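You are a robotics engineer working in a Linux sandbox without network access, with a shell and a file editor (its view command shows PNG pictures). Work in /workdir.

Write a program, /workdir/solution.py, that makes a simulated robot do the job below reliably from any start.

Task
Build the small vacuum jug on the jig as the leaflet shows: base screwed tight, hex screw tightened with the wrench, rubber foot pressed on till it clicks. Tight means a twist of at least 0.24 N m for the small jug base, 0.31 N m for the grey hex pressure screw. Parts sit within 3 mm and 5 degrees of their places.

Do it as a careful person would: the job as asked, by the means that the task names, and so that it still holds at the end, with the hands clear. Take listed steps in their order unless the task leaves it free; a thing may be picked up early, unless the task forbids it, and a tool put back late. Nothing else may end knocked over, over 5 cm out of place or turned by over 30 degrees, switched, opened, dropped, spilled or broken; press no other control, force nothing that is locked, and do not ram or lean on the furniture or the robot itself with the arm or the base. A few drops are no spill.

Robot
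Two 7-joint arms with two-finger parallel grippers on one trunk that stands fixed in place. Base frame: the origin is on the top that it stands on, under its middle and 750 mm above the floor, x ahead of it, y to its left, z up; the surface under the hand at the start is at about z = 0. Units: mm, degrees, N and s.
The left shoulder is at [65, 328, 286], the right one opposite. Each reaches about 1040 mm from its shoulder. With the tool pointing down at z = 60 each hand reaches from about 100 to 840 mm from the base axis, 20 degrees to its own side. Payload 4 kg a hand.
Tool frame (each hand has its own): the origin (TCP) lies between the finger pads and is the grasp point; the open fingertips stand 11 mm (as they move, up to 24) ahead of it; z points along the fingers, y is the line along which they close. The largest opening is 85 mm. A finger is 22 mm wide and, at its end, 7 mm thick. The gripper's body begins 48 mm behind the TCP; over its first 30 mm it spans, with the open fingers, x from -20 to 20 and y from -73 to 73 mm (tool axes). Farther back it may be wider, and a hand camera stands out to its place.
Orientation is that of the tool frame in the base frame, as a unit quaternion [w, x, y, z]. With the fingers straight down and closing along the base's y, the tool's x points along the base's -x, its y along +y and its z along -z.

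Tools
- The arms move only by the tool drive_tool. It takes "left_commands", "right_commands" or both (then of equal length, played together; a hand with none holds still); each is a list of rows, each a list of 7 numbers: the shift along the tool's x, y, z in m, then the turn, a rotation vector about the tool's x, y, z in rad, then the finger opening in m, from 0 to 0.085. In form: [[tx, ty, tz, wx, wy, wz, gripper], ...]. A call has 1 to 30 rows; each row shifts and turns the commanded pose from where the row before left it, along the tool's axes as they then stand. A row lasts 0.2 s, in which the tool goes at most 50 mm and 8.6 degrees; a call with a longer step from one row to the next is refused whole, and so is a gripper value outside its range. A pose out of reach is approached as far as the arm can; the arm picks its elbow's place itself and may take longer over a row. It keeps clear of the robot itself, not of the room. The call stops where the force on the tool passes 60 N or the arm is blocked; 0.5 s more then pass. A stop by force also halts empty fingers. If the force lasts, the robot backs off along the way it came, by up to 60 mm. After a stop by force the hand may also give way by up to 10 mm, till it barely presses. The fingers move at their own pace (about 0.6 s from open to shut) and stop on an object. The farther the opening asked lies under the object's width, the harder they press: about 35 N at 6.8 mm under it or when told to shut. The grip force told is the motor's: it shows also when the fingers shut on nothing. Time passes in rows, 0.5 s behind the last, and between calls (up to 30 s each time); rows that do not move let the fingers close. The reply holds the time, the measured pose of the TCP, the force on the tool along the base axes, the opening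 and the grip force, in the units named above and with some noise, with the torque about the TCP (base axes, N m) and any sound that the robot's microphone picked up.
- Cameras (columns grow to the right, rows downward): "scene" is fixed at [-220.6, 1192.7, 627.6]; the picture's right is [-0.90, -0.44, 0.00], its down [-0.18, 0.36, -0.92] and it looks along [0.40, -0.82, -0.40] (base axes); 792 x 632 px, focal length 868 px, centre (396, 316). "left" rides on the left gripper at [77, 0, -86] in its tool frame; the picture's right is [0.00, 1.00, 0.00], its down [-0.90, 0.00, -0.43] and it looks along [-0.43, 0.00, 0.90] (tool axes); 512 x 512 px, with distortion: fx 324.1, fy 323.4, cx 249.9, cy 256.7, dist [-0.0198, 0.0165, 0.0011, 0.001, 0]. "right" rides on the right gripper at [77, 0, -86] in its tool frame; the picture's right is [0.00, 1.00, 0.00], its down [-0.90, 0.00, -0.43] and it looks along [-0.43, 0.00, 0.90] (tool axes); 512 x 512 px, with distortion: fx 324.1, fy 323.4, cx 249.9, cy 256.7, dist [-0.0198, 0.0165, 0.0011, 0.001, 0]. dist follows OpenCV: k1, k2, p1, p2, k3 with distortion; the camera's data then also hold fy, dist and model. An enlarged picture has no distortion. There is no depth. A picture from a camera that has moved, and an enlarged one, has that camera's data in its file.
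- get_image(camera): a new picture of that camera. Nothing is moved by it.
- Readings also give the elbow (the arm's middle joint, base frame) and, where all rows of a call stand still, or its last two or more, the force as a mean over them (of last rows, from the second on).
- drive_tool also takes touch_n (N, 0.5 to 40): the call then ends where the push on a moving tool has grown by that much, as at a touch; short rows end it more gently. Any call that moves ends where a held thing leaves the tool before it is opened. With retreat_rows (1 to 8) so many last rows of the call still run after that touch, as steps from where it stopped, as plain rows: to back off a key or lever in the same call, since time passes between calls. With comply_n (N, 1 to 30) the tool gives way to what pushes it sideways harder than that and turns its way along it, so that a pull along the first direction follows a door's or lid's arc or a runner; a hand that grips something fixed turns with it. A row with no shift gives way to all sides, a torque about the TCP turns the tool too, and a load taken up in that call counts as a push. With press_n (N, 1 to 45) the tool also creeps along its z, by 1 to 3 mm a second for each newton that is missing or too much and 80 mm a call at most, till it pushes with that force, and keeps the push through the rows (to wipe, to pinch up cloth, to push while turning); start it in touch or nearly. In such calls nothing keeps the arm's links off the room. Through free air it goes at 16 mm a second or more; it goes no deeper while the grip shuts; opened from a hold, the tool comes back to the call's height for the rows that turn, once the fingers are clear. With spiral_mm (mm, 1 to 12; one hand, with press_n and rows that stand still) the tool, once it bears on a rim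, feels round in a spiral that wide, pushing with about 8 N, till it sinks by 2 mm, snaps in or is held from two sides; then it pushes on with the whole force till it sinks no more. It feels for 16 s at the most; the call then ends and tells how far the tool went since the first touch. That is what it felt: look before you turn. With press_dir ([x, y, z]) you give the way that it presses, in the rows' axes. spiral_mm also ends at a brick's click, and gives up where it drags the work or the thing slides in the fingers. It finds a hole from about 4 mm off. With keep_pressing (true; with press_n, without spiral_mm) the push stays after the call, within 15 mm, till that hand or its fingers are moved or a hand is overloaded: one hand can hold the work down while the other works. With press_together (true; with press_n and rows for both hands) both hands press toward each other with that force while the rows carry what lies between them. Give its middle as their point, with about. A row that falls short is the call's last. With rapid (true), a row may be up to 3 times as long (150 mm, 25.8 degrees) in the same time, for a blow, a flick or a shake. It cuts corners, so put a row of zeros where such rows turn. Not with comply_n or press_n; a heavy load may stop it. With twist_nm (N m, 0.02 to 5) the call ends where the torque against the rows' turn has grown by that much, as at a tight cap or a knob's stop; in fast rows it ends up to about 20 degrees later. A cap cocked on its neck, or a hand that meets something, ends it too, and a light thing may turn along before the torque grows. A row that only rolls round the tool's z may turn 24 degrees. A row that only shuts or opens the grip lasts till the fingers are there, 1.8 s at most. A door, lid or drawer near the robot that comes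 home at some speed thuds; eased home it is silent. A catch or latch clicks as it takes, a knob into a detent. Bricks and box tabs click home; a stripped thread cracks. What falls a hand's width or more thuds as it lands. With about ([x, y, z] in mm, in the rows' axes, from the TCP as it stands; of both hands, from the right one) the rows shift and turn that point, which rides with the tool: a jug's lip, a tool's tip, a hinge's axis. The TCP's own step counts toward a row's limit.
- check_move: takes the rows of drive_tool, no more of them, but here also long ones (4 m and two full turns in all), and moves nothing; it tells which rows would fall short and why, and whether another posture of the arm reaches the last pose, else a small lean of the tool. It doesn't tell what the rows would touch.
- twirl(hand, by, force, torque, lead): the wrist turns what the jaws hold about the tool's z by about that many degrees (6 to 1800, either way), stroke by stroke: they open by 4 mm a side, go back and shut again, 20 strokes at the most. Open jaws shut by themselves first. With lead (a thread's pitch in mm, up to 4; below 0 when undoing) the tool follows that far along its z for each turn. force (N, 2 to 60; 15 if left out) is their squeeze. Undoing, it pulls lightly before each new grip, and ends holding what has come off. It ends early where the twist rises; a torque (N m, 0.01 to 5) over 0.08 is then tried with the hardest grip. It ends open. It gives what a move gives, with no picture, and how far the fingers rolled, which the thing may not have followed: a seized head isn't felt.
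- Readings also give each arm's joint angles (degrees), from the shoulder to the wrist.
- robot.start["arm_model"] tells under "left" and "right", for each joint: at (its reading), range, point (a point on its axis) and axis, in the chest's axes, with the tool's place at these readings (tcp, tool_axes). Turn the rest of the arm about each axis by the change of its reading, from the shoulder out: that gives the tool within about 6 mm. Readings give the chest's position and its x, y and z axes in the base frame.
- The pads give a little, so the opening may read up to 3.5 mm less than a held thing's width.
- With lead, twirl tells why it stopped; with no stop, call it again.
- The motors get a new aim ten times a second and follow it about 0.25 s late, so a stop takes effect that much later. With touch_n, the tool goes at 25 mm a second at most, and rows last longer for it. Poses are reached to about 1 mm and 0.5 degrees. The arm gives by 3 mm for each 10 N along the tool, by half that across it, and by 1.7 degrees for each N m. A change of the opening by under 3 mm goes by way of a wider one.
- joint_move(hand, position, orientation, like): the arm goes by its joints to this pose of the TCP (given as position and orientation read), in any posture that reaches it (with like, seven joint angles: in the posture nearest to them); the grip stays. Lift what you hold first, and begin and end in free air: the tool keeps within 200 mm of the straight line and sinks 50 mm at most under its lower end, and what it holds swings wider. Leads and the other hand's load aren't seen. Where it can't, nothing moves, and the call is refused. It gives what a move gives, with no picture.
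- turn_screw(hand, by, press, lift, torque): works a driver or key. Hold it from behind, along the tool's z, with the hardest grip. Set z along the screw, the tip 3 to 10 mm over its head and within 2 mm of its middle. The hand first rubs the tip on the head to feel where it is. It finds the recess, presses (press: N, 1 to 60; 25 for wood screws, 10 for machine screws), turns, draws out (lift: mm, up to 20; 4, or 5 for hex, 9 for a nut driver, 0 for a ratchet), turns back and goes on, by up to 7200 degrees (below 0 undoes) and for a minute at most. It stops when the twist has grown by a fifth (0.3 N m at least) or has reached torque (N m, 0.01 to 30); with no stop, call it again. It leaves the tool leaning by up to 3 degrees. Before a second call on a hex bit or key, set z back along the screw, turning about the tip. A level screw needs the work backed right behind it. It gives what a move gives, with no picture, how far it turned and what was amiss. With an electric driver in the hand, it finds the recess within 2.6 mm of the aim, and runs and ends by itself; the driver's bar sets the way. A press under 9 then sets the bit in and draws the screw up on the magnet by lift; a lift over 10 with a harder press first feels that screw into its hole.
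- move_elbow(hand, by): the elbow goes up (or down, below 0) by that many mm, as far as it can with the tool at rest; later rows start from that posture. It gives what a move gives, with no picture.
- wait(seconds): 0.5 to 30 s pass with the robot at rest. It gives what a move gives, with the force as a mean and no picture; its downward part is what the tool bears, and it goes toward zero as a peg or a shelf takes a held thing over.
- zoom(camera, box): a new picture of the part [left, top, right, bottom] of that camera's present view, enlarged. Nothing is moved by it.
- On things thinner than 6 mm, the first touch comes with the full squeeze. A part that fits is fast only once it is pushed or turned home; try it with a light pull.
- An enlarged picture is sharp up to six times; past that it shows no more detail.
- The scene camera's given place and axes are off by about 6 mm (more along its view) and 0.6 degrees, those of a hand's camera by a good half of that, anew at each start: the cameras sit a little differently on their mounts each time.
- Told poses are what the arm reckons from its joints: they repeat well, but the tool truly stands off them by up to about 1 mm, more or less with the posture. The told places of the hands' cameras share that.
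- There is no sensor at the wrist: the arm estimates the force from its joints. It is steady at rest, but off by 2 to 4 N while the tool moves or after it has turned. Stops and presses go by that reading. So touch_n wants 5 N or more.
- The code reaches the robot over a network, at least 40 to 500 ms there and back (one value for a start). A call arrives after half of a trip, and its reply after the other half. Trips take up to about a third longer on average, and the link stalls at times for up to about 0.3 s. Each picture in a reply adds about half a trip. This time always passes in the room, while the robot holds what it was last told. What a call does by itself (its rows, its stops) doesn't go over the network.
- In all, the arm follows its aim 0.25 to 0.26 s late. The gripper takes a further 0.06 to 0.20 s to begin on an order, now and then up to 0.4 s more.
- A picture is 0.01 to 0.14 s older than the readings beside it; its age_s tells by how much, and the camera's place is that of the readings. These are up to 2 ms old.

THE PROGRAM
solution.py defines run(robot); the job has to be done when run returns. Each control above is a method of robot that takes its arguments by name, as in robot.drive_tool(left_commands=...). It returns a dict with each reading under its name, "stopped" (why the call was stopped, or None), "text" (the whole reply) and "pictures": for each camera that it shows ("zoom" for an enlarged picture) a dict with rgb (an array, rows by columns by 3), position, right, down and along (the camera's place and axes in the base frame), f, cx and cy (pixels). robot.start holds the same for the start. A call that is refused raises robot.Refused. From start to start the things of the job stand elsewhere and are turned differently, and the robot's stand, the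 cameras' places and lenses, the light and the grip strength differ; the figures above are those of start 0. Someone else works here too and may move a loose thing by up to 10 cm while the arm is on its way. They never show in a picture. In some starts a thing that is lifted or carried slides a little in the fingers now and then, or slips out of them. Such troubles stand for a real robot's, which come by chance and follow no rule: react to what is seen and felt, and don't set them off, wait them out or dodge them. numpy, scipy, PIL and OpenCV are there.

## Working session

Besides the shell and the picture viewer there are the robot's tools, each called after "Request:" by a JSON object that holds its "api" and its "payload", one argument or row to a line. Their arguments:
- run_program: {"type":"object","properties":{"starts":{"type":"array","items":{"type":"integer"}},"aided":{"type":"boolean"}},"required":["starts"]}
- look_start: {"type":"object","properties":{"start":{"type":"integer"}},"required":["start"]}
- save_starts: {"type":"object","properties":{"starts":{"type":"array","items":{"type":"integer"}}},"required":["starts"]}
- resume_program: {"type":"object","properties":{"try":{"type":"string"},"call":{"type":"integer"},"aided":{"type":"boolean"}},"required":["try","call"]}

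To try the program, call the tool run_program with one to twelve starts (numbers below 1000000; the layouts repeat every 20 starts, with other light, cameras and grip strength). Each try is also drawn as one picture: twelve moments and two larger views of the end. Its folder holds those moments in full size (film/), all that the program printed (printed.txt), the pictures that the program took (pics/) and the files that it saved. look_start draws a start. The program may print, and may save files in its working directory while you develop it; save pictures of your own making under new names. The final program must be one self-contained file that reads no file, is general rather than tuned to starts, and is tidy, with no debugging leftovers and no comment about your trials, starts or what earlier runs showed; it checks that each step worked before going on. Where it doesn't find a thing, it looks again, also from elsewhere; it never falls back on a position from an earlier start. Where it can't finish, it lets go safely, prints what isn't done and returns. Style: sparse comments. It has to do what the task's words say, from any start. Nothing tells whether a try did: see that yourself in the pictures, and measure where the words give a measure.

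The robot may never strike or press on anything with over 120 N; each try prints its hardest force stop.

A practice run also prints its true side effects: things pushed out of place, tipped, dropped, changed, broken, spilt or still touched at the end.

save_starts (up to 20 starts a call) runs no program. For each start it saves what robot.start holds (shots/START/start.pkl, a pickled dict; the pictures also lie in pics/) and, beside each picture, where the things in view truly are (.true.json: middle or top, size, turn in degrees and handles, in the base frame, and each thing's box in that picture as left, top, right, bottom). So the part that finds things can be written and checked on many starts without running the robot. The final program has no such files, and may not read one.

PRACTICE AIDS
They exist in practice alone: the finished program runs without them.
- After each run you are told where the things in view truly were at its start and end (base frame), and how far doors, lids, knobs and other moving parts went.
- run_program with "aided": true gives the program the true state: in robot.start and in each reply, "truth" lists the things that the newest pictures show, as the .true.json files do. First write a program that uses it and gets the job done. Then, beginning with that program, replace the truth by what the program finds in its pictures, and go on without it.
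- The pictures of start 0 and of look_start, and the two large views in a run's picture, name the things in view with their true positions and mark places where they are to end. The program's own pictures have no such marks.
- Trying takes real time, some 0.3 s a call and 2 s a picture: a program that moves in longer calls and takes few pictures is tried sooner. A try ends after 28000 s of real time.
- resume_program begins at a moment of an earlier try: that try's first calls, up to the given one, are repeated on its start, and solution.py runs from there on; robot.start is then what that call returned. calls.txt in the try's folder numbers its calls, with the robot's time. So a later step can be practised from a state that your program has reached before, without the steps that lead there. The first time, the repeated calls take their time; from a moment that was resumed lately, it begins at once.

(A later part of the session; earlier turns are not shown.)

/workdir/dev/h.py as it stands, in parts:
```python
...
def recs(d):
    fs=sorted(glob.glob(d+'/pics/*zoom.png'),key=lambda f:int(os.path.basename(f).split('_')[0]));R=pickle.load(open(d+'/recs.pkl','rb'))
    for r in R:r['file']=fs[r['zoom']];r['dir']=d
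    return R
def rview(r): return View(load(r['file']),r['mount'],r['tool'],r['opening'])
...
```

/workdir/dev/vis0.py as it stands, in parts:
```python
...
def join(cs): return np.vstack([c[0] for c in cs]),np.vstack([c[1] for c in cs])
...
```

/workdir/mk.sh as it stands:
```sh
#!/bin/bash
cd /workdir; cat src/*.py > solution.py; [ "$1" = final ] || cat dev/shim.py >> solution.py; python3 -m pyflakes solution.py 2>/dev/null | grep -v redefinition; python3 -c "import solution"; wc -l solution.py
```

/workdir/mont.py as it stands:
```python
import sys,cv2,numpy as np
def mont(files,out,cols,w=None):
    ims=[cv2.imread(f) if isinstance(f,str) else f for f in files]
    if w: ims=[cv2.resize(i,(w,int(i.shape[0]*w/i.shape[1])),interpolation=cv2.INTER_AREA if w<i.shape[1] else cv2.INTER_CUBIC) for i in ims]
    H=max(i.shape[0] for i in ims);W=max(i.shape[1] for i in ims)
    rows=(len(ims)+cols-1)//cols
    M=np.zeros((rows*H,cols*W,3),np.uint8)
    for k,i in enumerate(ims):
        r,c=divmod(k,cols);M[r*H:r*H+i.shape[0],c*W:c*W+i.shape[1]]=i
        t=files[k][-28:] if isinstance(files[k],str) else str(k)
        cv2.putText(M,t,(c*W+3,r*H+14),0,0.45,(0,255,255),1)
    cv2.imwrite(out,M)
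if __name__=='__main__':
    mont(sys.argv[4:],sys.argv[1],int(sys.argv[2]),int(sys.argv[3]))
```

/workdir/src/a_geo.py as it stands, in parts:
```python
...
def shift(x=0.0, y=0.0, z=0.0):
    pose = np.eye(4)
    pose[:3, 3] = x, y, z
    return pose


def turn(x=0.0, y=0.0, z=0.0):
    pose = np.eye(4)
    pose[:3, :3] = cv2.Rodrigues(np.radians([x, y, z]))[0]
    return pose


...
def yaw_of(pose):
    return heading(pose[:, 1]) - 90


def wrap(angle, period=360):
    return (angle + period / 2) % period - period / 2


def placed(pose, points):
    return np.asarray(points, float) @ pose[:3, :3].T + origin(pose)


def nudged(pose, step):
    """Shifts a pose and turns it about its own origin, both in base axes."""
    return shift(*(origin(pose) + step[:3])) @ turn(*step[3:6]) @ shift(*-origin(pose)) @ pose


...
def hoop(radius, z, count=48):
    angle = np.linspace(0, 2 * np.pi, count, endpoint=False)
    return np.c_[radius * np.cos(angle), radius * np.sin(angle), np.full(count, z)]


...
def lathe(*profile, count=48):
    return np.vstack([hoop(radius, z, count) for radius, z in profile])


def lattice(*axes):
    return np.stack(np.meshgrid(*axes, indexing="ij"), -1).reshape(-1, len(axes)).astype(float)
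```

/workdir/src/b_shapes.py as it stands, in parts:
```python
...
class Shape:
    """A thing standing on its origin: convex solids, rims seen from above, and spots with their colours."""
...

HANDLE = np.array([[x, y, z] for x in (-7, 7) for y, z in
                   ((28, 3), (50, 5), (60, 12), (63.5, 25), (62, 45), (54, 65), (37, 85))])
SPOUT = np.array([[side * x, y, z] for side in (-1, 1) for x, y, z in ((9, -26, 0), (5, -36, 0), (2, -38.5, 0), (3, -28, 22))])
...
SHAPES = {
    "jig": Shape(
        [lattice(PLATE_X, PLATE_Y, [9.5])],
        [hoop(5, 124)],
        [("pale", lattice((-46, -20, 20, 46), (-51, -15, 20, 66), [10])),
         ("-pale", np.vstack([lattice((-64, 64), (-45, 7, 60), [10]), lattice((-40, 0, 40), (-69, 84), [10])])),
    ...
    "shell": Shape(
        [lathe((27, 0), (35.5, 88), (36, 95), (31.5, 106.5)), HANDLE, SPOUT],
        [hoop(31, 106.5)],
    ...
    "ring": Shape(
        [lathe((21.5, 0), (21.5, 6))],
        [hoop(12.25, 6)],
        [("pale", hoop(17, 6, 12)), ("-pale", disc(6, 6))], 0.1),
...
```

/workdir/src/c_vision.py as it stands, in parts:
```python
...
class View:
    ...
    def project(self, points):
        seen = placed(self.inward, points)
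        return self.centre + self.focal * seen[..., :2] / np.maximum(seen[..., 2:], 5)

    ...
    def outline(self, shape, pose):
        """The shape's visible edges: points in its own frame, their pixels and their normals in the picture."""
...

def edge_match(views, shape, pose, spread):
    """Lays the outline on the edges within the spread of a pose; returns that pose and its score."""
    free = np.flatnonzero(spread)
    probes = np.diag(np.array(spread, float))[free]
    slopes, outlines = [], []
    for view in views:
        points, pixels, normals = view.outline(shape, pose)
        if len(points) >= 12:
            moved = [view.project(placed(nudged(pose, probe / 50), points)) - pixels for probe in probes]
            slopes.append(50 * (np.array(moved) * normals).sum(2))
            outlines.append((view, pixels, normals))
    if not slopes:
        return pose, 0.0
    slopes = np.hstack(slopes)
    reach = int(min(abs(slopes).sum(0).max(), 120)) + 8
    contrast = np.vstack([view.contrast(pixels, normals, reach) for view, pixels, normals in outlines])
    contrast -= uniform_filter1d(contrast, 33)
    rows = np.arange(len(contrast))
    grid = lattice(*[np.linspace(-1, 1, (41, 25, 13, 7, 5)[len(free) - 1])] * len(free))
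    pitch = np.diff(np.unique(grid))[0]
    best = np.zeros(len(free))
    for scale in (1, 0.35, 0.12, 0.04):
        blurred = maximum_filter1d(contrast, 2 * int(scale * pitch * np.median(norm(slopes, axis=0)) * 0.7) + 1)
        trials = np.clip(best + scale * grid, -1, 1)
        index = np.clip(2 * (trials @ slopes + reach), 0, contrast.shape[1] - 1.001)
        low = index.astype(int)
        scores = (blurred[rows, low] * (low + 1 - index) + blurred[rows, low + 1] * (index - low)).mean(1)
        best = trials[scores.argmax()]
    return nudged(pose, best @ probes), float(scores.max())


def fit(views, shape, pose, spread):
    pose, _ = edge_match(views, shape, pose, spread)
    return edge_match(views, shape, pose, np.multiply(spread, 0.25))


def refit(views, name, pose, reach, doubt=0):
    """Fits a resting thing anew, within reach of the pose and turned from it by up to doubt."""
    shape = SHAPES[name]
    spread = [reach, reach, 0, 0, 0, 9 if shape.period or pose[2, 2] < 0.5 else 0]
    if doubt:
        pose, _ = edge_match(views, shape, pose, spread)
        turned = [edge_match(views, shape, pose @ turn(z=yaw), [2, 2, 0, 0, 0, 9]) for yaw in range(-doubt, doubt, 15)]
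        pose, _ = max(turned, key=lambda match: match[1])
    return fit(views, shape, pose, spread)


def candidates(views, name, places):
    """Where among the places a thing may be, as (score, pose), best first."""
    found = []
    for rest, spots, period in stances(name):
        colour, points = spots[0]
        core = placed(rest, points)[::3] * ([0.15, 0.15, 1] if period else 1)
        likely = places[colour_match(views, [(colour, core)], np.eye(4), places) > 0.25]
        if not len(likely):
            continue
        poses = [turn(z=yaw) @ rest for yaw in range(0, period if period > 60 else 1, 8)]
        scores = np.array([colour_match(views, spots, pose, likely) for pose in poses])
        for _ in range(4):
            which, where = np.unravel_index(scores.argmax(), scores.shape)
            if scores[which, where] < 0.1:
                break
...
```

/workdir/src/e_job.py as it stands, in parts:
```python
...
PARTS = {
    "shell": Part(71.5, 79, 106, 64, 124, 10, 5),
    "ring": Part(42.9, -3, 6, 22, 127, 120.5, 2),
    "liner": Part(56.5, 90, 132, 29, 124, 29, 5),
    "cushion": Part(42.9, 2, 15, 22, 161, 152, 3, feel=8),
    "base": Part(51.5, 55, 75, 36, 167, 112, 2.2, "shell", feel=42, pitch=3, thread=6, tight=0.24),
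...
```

View /workdir/v/a.png

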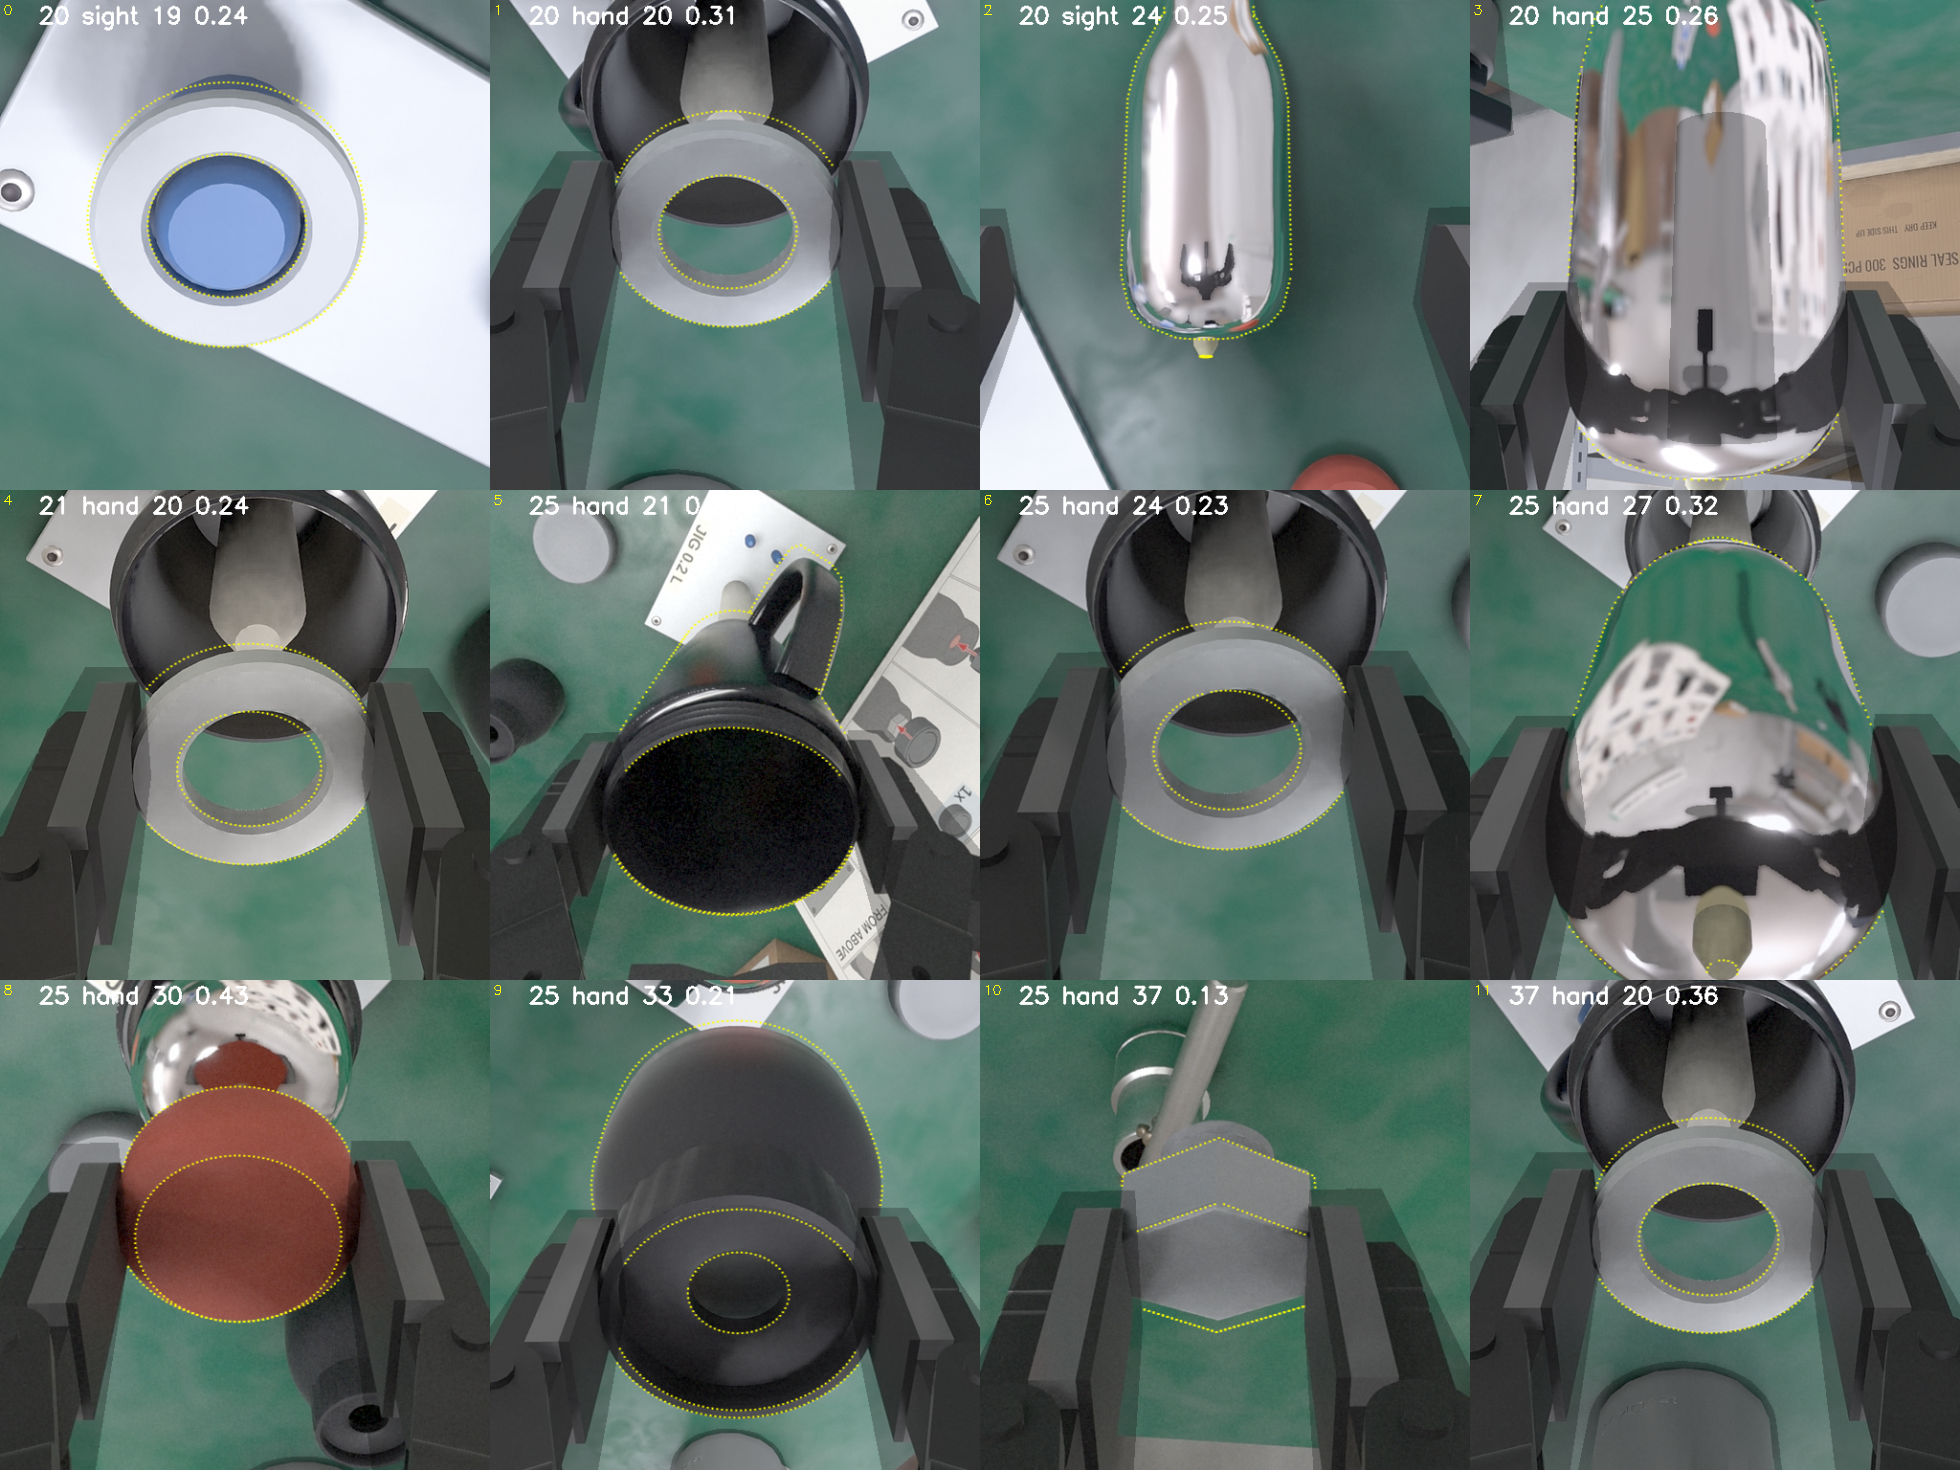

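```bash
cd /workdir && grep -v ' spot \| jig ' runs/021_start25/log.txt | cut -c1-190 | grep -v 'plan \|stroke\|twist' | head -75
```

```text
[48 134s]    MOVED shell [ 31.0 -40.0   0.0] Tshe[183, 57, 53] y147 t0 z0 tool [ 327.9 -485.0  390.1]
[50 135s]  sight shell False 0.03 [142.7 105.8   0.0] y-128.2 d [ 1.1  2.4  0.0 -7.4] Tshe[183, 57, 53] y147 t0 z0 z# 16
[59 154s]  sight shell True 0.26 [173.4  62.1   0.0] y-121.6 d [ 1.1 -0.5  0.0  1.7] Tshe[183, 57, 53] y147 t0 z0 z# 20
[62 161s] picked shell op 70.8 gf 29.8 [ 52  31 -30 109  21  46 -95]
[65 168s] inhand shell [324.5 -59.3 154.1] y0.2 0.16[-0.4  0.2 -0.6 -0.0 -0.8] 0.20[-0.7 -0.3  0.0  0.0  0.0] used [0.0] Tshe[325, -48, 207] y-92 t0 z154 z# 21
[70 181s]   ! ['r17: touch'] [323.8, -59.5, 105.6] F [-0.9, 0.5, 1.3] Mz -0.13 op 70.8
[70 181s] lowered shell True [-0.7 -0.3 -0.1] Tshe[324, -48, 63] y-92 t0 z10
[75 185s] sight shell True 0.21 [323.4 -60.4  10.0] y-2.1 d [-0.8 -0.7  0.0 -2.1] Tshe[325, -49, 63] y-92 t0 z10 z# 22
[82 200s]  sight ring True 0.26 [386.2 286.0  34.0] y0.0 d [ 1.7 -0.6  0.0  0.0] Trin[385, 286, 37] y-90 t0 z34 z# 23
[85 206s] picked ring op 41.6 gf 29.3 [ -2  26 -12 127  12  28  -4]
[88 211s] inhand ring [326.9 -60.2 156.7] y-39.7 0.12[-0.0  0.0  4.2  0.0  0.0] 0.23[ 1.1 -1.1  0.0  0.0  0.0] used [0.0] Trin[326, -59, 161] y-130 t4 z156 z# 24
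[92 217s] lowered ring True [-0.2 -0.4  0.1] Trin[324, -61, 125] y-130 t4 z120
[100 226s]  sight liner True 0.23 [358.4 111.7   0.0] y0.0 d [ 0.6 -1.3  0.0  0.0] Tlin[358, 112, 66] y72 t0 z0 z# 26
[103 232s] picked liner op 55.6 gf 26.5 [ 19  24 -23 114  13  44 -19]
[106 236s] inhand liner [326.5 -60.3 153.5] y-19.7 0.17[ 0.9 -0.7 -4.1  0.0  0.0] 0.15[ 0.7 -0.8 -4.1  0.0  0.0] used [-4.1] Tlin[326, -60, 220] y53 t0 z153 z# 27
[110 247s] lowered liner True [ 0.1  0.1 -3.5] Tlin[325, -60, 96] y53 t0 z30
[115 252s] sight liner True 0.19 [325.4 -60.3  29.0] y-19.7 d [-0.4 -0.6  0.0  0.0] Tlin[325, -60, 95] y53 t0 z29 z# 28
[121 267s]  sight cushion True 0.21 [215.7   0.7   0.0] y0.0 d [-0.9 -0.6  0.0  0.0] Tcus[217, 1, 7] y174 t0 z0 z# 29
[124 272s] picked cushion op 42.8 gf 25.7 [ 45  36 -28 120  33  31 -37]
[127 276s] inhand cushion [324.8 -59.4 191.2] y-19.9 0.24[ 0.0  0.1 -1.7  0.0  0.0] 0.18[-1.6 -0.3  0.0  0.0  0.0] used [0.0] Tcus[326, -59, 199] y154 t0 z191 z# 30
[131 283s]   ! ['r17: touch'] [323.5, -60.7, 176.2] F [-0.7, 0.3, -0.2] Mz -0.11 op 42.8
[131 283s] lowered cushion True [0.4 0.5 0.4] Tcus[325, -60, 160] y154 t0 z152
[136 288s] sight cushion True 0.20 [323.4 -60.8 152.0] y-19.9 d [-0.8 -1.1  0.0  0.0] Tcus[325, -60, 160] y154 t0 z152 z# 31
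[139 294s]   ! ['r15: touch'] [323.4, -59.9, 191.6] F [-0.1, -0.3, 0.1] Mz 0.06 op 8.4
[139 294s] top cushion 152.8 Tcus[325, -60, 159] y154 t0 z152
[144 308s]  sight base True 0.28 [ 202.4 -240.6    0.0] y0.0 d [ 0.9 -0.5  0.0  0.0] Tbas[201, -240, 38] y109 t0 z0 z# 32
[147 314s] picked base op 51.9 gf 29.8 [ 63  51 -26  71  22  62 -16]
[150 318s] inhand base [291.6  -9.7 197.6] y20.2 0.25[ 0.5 -0.4 -1.2  0.0  0.0] 0.15[-1.0 -0.1  0.0  0.0  0.0] used [0.0] Tbas[291, -9, 235] y136 t2 z197 z# 33
[151 318s] sight shell True 0.24 [325.4 -60.2  10.0] y-1.9 d [2.0 0.2 0.0 0.2] Tshe[325, -49, 63] y-92 t0 z10 z# 34
[155 328s]   ! ['r14: touch'] [325.1, -59.1, 191.7] F [2.0, 0.4, -0.8] Mz -0.08 op 51.2
[158 332s]   ! ['r8: touch'] [324.8, -59.0, 187.7] F [0.2, -0.9, 2.0] Mz -0.07 op 51.2
[158 332s] lowered base True [ 0.4 -0.7  0.4] Tbas[325, -60, 150] y136 t0 z112
[163 337s] sight base True 0.22 [324.6 -59.7 112.0] y20.1 d [-1.2 -0.0  0.0  0.0] Tbas[324, -59, 150] y136 t0 z112 z# 35
[166 343s]   ! ['r16: touch'] [325.1, -60.3, 209.3] F [2.1, 0.4, 2.9] Mz 0.14 op 41.6
[166 343s] top base 112.4 Tbas[324, -59, 150] y136 t0 z112
[212 424s]   ! ['r17: touch'] [324.5, -60.0, 203.6] F [0.6, -0.2, 1.4] Mz 0.01 op 41.6
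[212 424s] top base 106.7 Tbas[324, -60, 144] y135 t0 z106
[218 442s]  sight screw True 0.27 [ 198.5 -446.0    0.0] y-30.7 d [ 2.0 -1.6  0.0  0.9] Tscr[198, -445, 11] y-151 t0 z0 z# 36
[221 447s] picked screw op 26.7 gf 26.7 [-32  28   7 135  -1  36   9]
[223 454s]   SLIDE screw [ 1.7 -0.5  3.1  2.0] tool [329.2 -93.8 249.0]
[225 455s] inhand screw [ 331.3 -100.9  211.2] y-259.9 0.11[ 0.5 -0.1 -4.0 -0.0  0.6] 0.24[ 0.4 -0.9 -4.0 -0.0 -0.4] used [-4.0] Tscr[331, -102, 219] y-20 t3 z207 z# 37
[226 455s] sight base True 0.29 [322.7 -60.1 106.7] y6.3 d [-2.0 -0.4  0.0  0.0] Tbas[324, -60, 144] y135 t0 z106 z# 38
[230 462s]   ! ['r16: touch'] [323.0, -54.2, 212.6] F [-1.1, 0.4, 0.1] Mz 0.08 op 26.7
[230 462s] lowered screw True [ 0.2 -0.0 -1.3] Tscr[324, -61, 182] y-20 t0 z171
[234 466s] sight screw True 0.32 [323.6 -59.2 171.0] y-259.9 d [-0.6  0.5  0.0  0.0] Tscr[324, -59, 182] y-20 t0 z171 z# 39
[237 473s]   ! ['r15: touch'] [323.5, -59.1, 217.6] F [0.7, 0.1, 1.6] Mz 0.1 op 6.4
[237 473s] top screw 171.8 Tscr[324, -59, 182] y-20 t0 z171
[250 493s]  sight screw True 0.36 [323.0 -60.8 170.5] y-134.2 d [-0.5 -1.6  0.0  0.1] Tscr[324, -60, 180] y106 t0 z169 z# 40
[253 501s]  sight wrench True 0.30 [ 333.7 -274.5    0.0] y82.5 d [-0.3 -0.1  0.0  0.2] Twre[334, -274, 36] y-98 t0 z0 z# 41
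[256 508s] picked wrench op 36.0 gf 27.7 [  4  22  -9 135   9  24  61]
[259 512s] inhand wrench [ 335.3 -118.4  222.6] y46.1 0.33[ 0.1  0.1 -0.2 -0.0 -0.2] 0.34[-0.0  0.0  0.0  0.0 -0.2] used [0.0] Twre[336, -118, 258] y-134 t0 z222 z# 42
[260 512s] sight screw True 0.22 [323.3 -59.9 170.5] y-133.8 d [0.2 0.9 0.0 0.4] Tscr[324, -60, 180] y106 t0 z169 z# 43
[264 521s]   ! ['r16: touch'] [322.9, -59.7, 230.1] F [-0.3, -1.2, -2.8] Mz 0.04 op 36.0
[264 521s] lowered wrench True [0.1 0.1 0.1] Twre[324, -60, 211] y-134 t0 z175
[269 526s] sight wrench True 0.26 [323.7 -59.6 175.5] y46.2 d [-0.5  0.1  0.0 -0.1] Twre[324, -60, 211] y-134 t0 z175 z# 44
[280 545s]  sight wrench True 0.30 [322.9 -61.6 175.5] y-74.0 d [-0.7 -1.9  0.0  0.0] Twre[324, -60, 211] y106 t0 z175 z# 45
[291 566s]  sight wrench True 0.30 [323.0 -61.6 175.5] y-254.1 d [ 0.1 -0.1  0.0  0.3] Twre[324, -60, 211] y-74 t0 z175 z# 46
[302 587s]  sight wrench True 0.32 [322.5 -61.1 175.5] y-73.3 d [-0.5  0.6  0.0  0.7] Twre[324, -60, 211] y107 t0 z175 z# 47
[318 609s]  sight wrench True 0.33 [323.8 -59.0 175.5] y-108.6 d [1.3 2.0 0.0 0.1] Twre[324, -60, 211] y71 t0 z175 z# 48
[331 630s]  sight wrench True 0.26 [322.4 -60.9 175.5] y-165.8 d [-1.4 -1.8  0.0 45.1] Twre[324, -60, 211] y14 t0 z176 z# 49
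[333 633s]  sight wrench True 0.24 [323.8 -60.4 175.5] y-165.6 d [1.4 0.4 0.0 0.2] Twre[324, -60, 211] y14 t0 z176 z# 50
[336 640s] picked wrench op 36.0 gf 27.4 [ -3  27 -70 101  27  71 -59]
[339 650s]  ! ['r15: touch'] [333.9, -274.6, 54.6] F [-0.6, 0.5, -3.3] Mz 0.03 op 36.0
[340 651s]  ! ['r2: touch'] [333.7, -275.3, 54.4] F [0.0, -0.4, -4.0] Mz -0.02 op 36.0
[343 653s] sight wrench True 0.31 [ 333.1 -275.5    0.0] y-97.3 d [-0.6 -1.0  0.0  0.2] Twre[334, -275, 36] y83 t0 z0 z# 51
[348 663s]   ! ['r15: touch'] [323.8, -60.2, 213.5] F [-1.6, 0.9, 0.6] Mz -0.11 op 6.9
[348 663s] top screw 167.7 Tscr[324, -60, 178] y-104 t0 z167
[351 668s]  sight foot True 0.45 [199.0 -85.7   0.0] y0.0 d [-0.9  0.1  0.0  0.0] Tfoo[199, -86, 11] y-27 t0 z0 z# 52
[354 674s] picked foot op 58.0 gf 26.5 [ 26  38 -47 135  61  31 -63]
[357 678s] inhand foot [283.2 -94.7 219.1] y-20.0 0.22[ 0.3  0.4 -1.5  0.0  0.0] 0.19[-2.0  0.3  0.0  0.0  0.0] used [0.0] Tfoo[284, -95, 229] y-47 t1 z218 z# 53
[358 678s] sight base True 0.25 [322.6 -60.3 106.7] y6.3 d [-0.1 -0.2  0.0  0.0] Tbas[324, -60, 144] y135 t0 z107 z# 54
[362 684s]   ! ['r10: touch'] [321.1, -61.4, 202.6] F [-0.8, -0.7, 0.8] Mz 0.02 op 58.0
[365 688s]   ! ['r5: touch'] [320.1, -61.0, 202.5] F [-0.4, -1.5, 0.5] Mz 0.11 op 58.0
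[368 691s]   ! ['r4: touch'] [319.9, -62.5, 203.0] F [0.8, 0.8, 1.2] Mz 0.03 op 58.0
[371 695s]   ! ['r7: touch'] [322.2, -60.3, 199.4] F [1.0, -0.2, 0.4] Mz 0.13 op 58.0
```

```bash
cd /workdir && python3 - <<'E'
s=open('dev/tune.py').read()
import re
s=re.sub(r"'ring':.*\n","'ring':([20.3,21.5,1.2,4.8,20.3,12.25,4.8,6,0],lambda p:Shape([lathe((p[0],p[8]),(p[1],p[2]),(p[1],p[3]),(p[4],p[7]))],[hoop(p[5],p[6])],[])),\n",s,1)
s=re.sub(r"'shell':.*\n","'shell':([22,29,22,35.5,88,36,95,31.5,106.5,31,7,8,50,12,59,20,63,32,61,48,54,65,37,85],lambda p:Shape([lathe((p[0],0),(p[1],p[2]),(p[3],p[4]),(p[5],p[6]),(p[7],p[8])),np.array([[x,y,z] for x in (-p[10],p[10]) for y,z in [(28,p[11])]+list(p[12:].reshape(-1,2))]),SPOUT],[hoop(p[9],p[8])],[],0,360)),\n",s,1)
open('dev/tune.py','w').write(s)
E
export OMP_NUM_THREADS=1 OPENBLAS_NUM_THREADS=1; (timeout 560 python3 dev/tune.py ring 'runs/019_*' 'runs/021_*' &  timeout 560 python3 dev/tune.py shell 'runs/019_*' 'runs/021_*'; wait)
```

```text
ring 15 7 0.463 0.474 [20.3  21.5   0.7   4.55 20.55 12.25  4.8   6.    0.  ]
shell 29 7 0.327 0.343 [ 23.25  28.25  22.5   35.75  87.5   36.    95.    31.   106.5   31.     6.5    8.    50.    12.    59.    20.    61.    32.    61.    48.    54.5   65.    36.    85.  ]<stdin>:3: DeprecationWarning: 'count' is passed as positional argument
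<stdin>:4: DeprecationWarning: 'count' is passed as positional argument
```

```bash
cd /workdir && cat > dev/ed.py <<'E'
def sub(f,a,b):
    f={'G':'src/a_geo.py','S':'src/b_shapes.py','V':'src/c_vision.py','A':'src/d_arm.py','J':'src/e_job.py','H':'dev/shim.py'}.get(f,f)
    s=open('/workdir/'+f).read(); assert s.count(a)==1,(f,s.count(a),a); open('/workdir/'+f,'w').write(s.replace(a,b))
def func(f,name,new):
    """replace a def (function or method) by name"""
    import re
    f='/workdir/'+{'G':'src/a_geo.py','S':'src/b_shapes.py','V':'src/c_vision.py','A':'src/d_arm.py','J':'src/e_job.py'}[f]
    L=open(f).read().split('\n');i,=[k for k,l in enumerate(L) if re.match(r'\s*def '+name+r'\(',l)]
    ind=len(L[i])-len(L[i].lstrip());j=i+1
    while j<len(L) and (not L[j].strip() or len(L[j])-len(L[j].lstrip())>ind):j+=1
    while not L[j-1].strip():j-=1
    if not new.strip():
        while not L[j].strip():j+=1
        L[i:j]=[]
    else: L[i:j]=new.strip('\n').split('\n')
    open(f,'w').write('\n'.join(L))
E
python3 - <<'E'
import sys;sys.path.insert(0,'dev');from ed import *
sub('S',"lathe((27, 0), (35.5, 88), (36, 95), (31.5, 106.5))","lathe((23.2, 0), (28.2, 22), (35.7, 87), (36, 95), (31.5, 106.5))")
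sub('S',"for x in (-7, 7) for y, z in\n                   ((28, 3), (50, 5), (60, 12), (63.5, 25), (62, 45), (54, 65), (37, 85))]","for x in (-6.5, 6.5) for y, z in\n                   ((28, 8), (50, 12), (59, 20), (61, 32), (61, 48), (54.5, 65), (36, 85))]")
sub('S',"[lathe((21.5, 0), (21.5, 6))],\n        [hoop(12.25, 6)]","[lathe((20.4, 0), (21.5, 1), (21.5, 4.8), (20.4, 6))],\n        [hoop(12.25, 4.8)]")
func('V','edge_match','''
def edge_match(views, shape, pose, spread):
    """Lays the outline on the edges near a pose, which may be nudged by up to each row of spread either way."""
    slopes, outlines = [], []
    for view in views:
        points, pixels, normals = view.outline(shape, pose)
        if len(points) >= 12:
            moved = [view.project(placed(nudged(pose, step / 50), points)) - pixels for step in spread]
            slopes.append(50 * (np.array(moved) * normals).sum(2))
            outlines.append((view, pixels, normals))
    if not slopes:
        return pose, 0.0
    slopes = np.hstack(slopes)
    reach = int(min(abs(slopes).sum(0).max(), 120)) + 8
    contrast = np.vstack([view.contrast(pixels, normals, reach) for view, pixels, normals in outlines])
    contrast -= uniform_filter1d(contrast, 33)
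    rows = np.arange(len(contrast))
    count = (41, 25, 13, 7, 5)[len(spread) - 1]
    grid = lattice(*[np.linspace(-1, 1, count)] * len(spread))
    best = np.zeros(len(spread))
    for scale in (1, 0.35, 0.12, 0.04):
        blurred = maximum_filter1d(contrast, 2 * int(1.4 * scale * np.median(norm(slopes, axis=0)) / (count - 1)) + 1)
        trials = np.clip(best + scale * grid, -1, 1)
        index = np.clip(2 * (trials @ slopes + reach), 0, contrast.shape[1] - 1.001)
        low = index.astype(int)
        scores = (blurred[rows, low] * (low + 1 - index) + blurred[rows, low + 1] * (index - low)).mean(1)
        best = trials[scores.argmax()]
    return nudged(pose, best @ spread), float(scores.max())
''')
func('V','fit','''
def fit(views, shape, pose, spread):
    pose, _ = edge_match(views, shape, pose, spread)
    return edge_match(views, shape, pose, spread / 4)
''')
func('V','refit','''
def refit(views, name, pose, reach, doubt=0):
    """Fits a resting thing anew, within reach of the pose and turned from it by up to doubt."""
    shape = SHAPES[name]
    spread = np.diag([reach, reach, 0, 0, 0, 9])[[0, 1, 5] if shape.period or pose[2, 2] < 0.5 else [0, 1]]
    if doubt:
        pose, _ = edge_match(views, shape, pose, spread)
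        turned = [edge_match(views, shape, pose @ turn(z=yaw), spread) for yaw in range(-doubt, doubt, 15)]
        pose, _ = max(turned, key=lambda match: match[1])
    return fit(views, shape, pose, spread)


def fit_held(view, name, pose, tool):
    """Fits a part that may have slid down between the pads, and shifted and swung there a little."""
    shape, across, up, still = SHAPES[name], tool[:3, 1], np.array([0, 0, 1]), np.zeros(3)
    along = np.cross(across, up)
    swing = np.r_[-np.radians(max(tool[2, 3] - pose[2, 3] - 10, 0)) * along, across]
    spread = np.array([np.r_[2 * along, still], np.r_[across, still], np.r_[2.5 * up, still], 3 * swing, np.r_[still, 3 * up]])
    matches = []
    for depth in (0, 3, 7, 11, 15):
        start, _ = edge_match([view], shape, shift(z=-depth) @ pose, spread[:3 if depth else 2])
        found, score = fit([view], shape, start, spread[:5 if shape.period else 4] * [1, 1, depth > 0, 1, 1, 1])
        matches.append((found, score * (0.9 - 0.01 * depth if depth else 1)))
    return max(matches, key=lambda match: match[1])
''')
E
cat > dev/t_hand.py <<'E'
exec(open('/workdir/dev/h.py').read())
R=[r for g in sys.argv[1:] for d in sorted(glob.glob(g)) if os.path.exists(d+'/recs.pkl') for r in recs(d) if r['kind']=='hand' and r['true']]
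t0=time.time()
for n in PARTS:
    rows=[]
    for r in R:
        if r['name']!=n:continue
        p,s=fit_held(rview(r),n,r['before'],r['tool']);t=r['true'];Q=turn(z=-yaw_of(r['tool']))[:3,:3]
        c=lambda p:Q@(placed(p,[0,11 if n=='shell' else 0,PARTS[n].height/2])-t['centre'])
        rows.append(np.r_[s,c(r['before'])[[0,2]],c(p)[[0,2]],np.degrees(np.arccos(min(p[2,2],1))),t['tilt'],int(r['dir'].split('start')[1])])
    rows=np.array(rows);print(n,len(rows),'score',rows[:,0].min().round(2),np.median(rows[:,0]).round(2),'rms before',np.sqrt((rows[:,1:3]**2).mean(0)),'after',np.sqrt((rows[:,3:5]**2).mean(0)),'tilt',np.sqrt(((rows[:,5]-rows[:,6])**2).mean()).round(1))
    for w in rows:
        if abs(w[3:5]).max()>1.8 or abs(w[5]-w[6])>1.8 or abs(w[2])>2:print('    ',w)
print(time.time()-t0)
E
python3 dev/t_hand.py 'runs/019_start2[23]' 'runs/021_*'
```

```text
shell 6 score 0.28 0.37 rms before [1.15 0.71] after [1.55 0.67] tilt 0.3
     [ 0.39 -1.15 -0.31 -2.08 -0.31  0.2   0.   22.  ]
     [ 0.37 -0.55  0.59 -2.55  0.57  0.17  0.   20.  ]
ring 6 score 0.31 0.45 rms before [1.06 1.02] after [0.56 1.02] tilt 2.8
     [ 0.35 -1.29 -1.1   0.22 -1.1   0.84  4.   23.  ]
     [ 0.31 -0.84 -1.5   1.03 -1.5   0.55  5.   21.  ]
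     [ 0.31 -1.49 -1.3   0.17 -1.3   0.51  4.   25.  ]
liner 8 score 0.28 0.31 rms before [0.52 1.29] after [0.73 0.56] tilt 0.5
     [ 0.3  -0.12  2.57 -0.61 -0.43  0.24  0.   22.  ]
     [ 0.3  -0.24  2.25 -0.5  -0.86  1.5   2.   22.  ]
cushion 6 score 0.39 0.43 rms before [0.77 0.3 ] after [0.77 0.3 ] tilt 0.2
base 6 score 0.33 0.39 rms before [1.02 0.4 ] after [2.07 0.26] tilt 0.3
     [ 0.33 -1.8   0.4  -3.26  0.4   0.46  0.   22.  ]
     [ 0.39 -1.05 -0.3  -2.26 -0.3   0.18  0.   20.  ]
     [ 0.42 -0.97  0.1  -2.48  0.08  1.6   2.   25.  ]
screw 6 score 0.39 0.41 rms before [1.65 1.36] after [1.95 0.37] tilt 0.9
     [ 0.43 -2.23  0.7  -2.82  0.7   0.15  0.   22.  ]
     [ 0.42 -1.84  0.21 -2.69  0.21  0.5   0.   23.  ]
     [ 0.41 -1.75 -0.4  -1.9  -0.4   0.23  0.   20.  ]
     [ 0.45 -1.81 -0.1  -1.35 -0.12  3.07  1.   21.  ]
     [ 0.39 -1.04  3.22 -0.8  -0.32  2.25  3.   25.  ]
wrench 6 score 0.29 0.35 rms before [0.86 0.46] after [0.93 0.46] tilt 0.6
foot 4 score 0.39 0.48 rms before [1.03 0.63] after [1.69 0.63] tilt 0.2
     [ 0.49 -1.01 -0.1  -3.26 -0.1   0.26  0.   21.  ]
27.50096845626831
```

```bash
cd /workdir && cat > dev/t_sight.py <<'E'
exec(open('/workdir/dev/h.py').read())
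R=[r for g in sys.argv[1:] for d in sorted(glob.glob(g)) if os.path.exists(d+'/recs.pkl') for r in recs(d) if r['kind']=='sight' and r['true']]
for n in PARTS:
    out={}
    for r in R:
        if r['name']!=n or n=='ring' and r['before'][2,3]<30:continue
        v=rview(r);p,s=refit([v],n,r['after'][0],3);c=placed(p,[0,11 if n=='shell' else 0,PARTS[n].height/2])
        ok=norm(c-r['true']['centre'])<5 and (n!='wrench' or abs(wrap(yaw_of(p)-r['true']['yaw'],180))<5)
        out.setdefault(('jug' if p[2,3]*p[2,2]>9 and n!='ring' else 'bench') if ok else 'false',[]).append(int(100*s))
        if ok: out.setdefault('off',[]).append(int(100*refit([v],n,shift(*np.random.choice([-12,12],2))@p,6)[1]))
    print(n,{k:(sorted(v)[:5],int(np.median(v))) if k in('jug','bench') else sorted(v)[-4:] for k,v in out.items()})
E
python3 dev/t_sight.py 'runs/019_start*' 'runs/021_*'; cat dev/t_det.py; timeout 500 python3 dev/t_det.py 'runs/021_*'
```

```text
shell {'bench': ([32, 33, 33, 34, 35], 34), 'off': [4, 4, 4, 7], 'jug': ([29, 29, 30, 31, 32], 32), 'false': [2]}
ring {'bench': ([44, 46, 46, 47, 49], 48), 'off': [3, 3, 4, 4]}
liner {'bench': ([25, 31, 32, 32, 33], 33), 'off': [7, 7, 8, 10], 'jug': ([13, 18, 21, 21, 24], 21)}
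cushion {'bench': ([39, 40, 43, 48, 50], 45), 'off': [3, 3, 3, 4], 'jug': ([31, 38, 41, 44, 45], 42)}
base {'bench': ([37, 38, 39, 39, 40], 39), 'off': [4, 4, 5, 5], 'jug': ([31, 32, 33, 35, 35], 37)}
screw {'bench': ([44, 45, 46, 49, 49], 49), 'off': [7, 9, 9, 11], 'jug': ([36, 36, 37, 37, 38], 40)}
wrench {'bench': ([24, 25, 27, 27, 28], 28), 'off': [23, 25, 26, 26], 'jug': ([24, 25, 25, 26, 26], 30), 'false': [9, 9, 10, 16]}
foot {'bench': ([27, 35, 41, 50], 38), 'off': [0, 1, 3, 3], 'jug': ([29, 36, 38, 38], 37)}
exec(open('/workdir/dev/h.py').read())
for d in sorted(glob.glob(sys.argv[1])):
    T=truths(d);V=survey(d);t0=time.time();o=d[14:]+' '
    for n in (sys.argv[2:] or SHAPES):
        C=candidates(V,n,BENCH);tp=tpose(n,T[n]);good=[c for c in C if norm(origin(c[1])-origin(tp))<12];bad=[c for c in C if norm(origin(c[1])-origin(tp))>=12]
        o+=f"|{n[:3]} {good[0][0]*100 if good else 0:2.0f}/{bad[0][0]*100 if bad else 0:2.0f}"
        if bad and bad[0][0]>.035:
            k=min(T,key=lambda k:norm(T[k][:2]-origin(bad[0][1])[:2])-(120 if k=='leaflet' else 0));o+=k[:2]
        if good:
            o+=f" {norm(origin(good[0][1])-origin(tp)):.0f}"
            if SHAPES[n].period:o+=f" {wrap(yaw_of(good[0][1])-yaw_of(tp),SHAPES[n].period):.0f}d"
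    print(o,f'{time.time()-t0:.0f}s',flush=True)
20 |jig 32/ 1 1 -0d|she 13/ 1 1 -0d|rin 24/ 8ri 1|lin 12/ 5li 2|cus 32/ 0 1|bas 27/ 2 2|scr 49/ 9le 1 5d|wre 21/10wr 1 0d|foo 44/ 5ji 1 23s
21 |jig 38/ 1 0 0d|she 21/ 1 1 -0d|rin 24/ 8ri 1|lin 14/ 4bo 2|cus 35/ 0 1|bas 27/ 2 0|scr 41/10le 2 8d|wre 24/10wr 1 -1d|foo 42/ 5ji 1 24s
25 |jig 40/ 5ji 1 0d|she 15/ 1 1 0d|rin 25/ 7ri 1|lin 14/ 3 1|cus 39/ 0 0|bas 24/ 2 2|scr 46/12le 1 1d|wre 16/ 9wr 0 0d|foo 42/ 6ji 1 28s
37 |jig 38/ 2 1 0d|she 24/ 1 2 -1d|rin 24/ 8ri 1|lin 18/ 3 1|cus 39/ 1 1|bas 23/ 1 1|scr 42/ 7wr 1 -7d|wre 21/ 6wr 1 -0d|foo 33/ 6ji 1 25s
```

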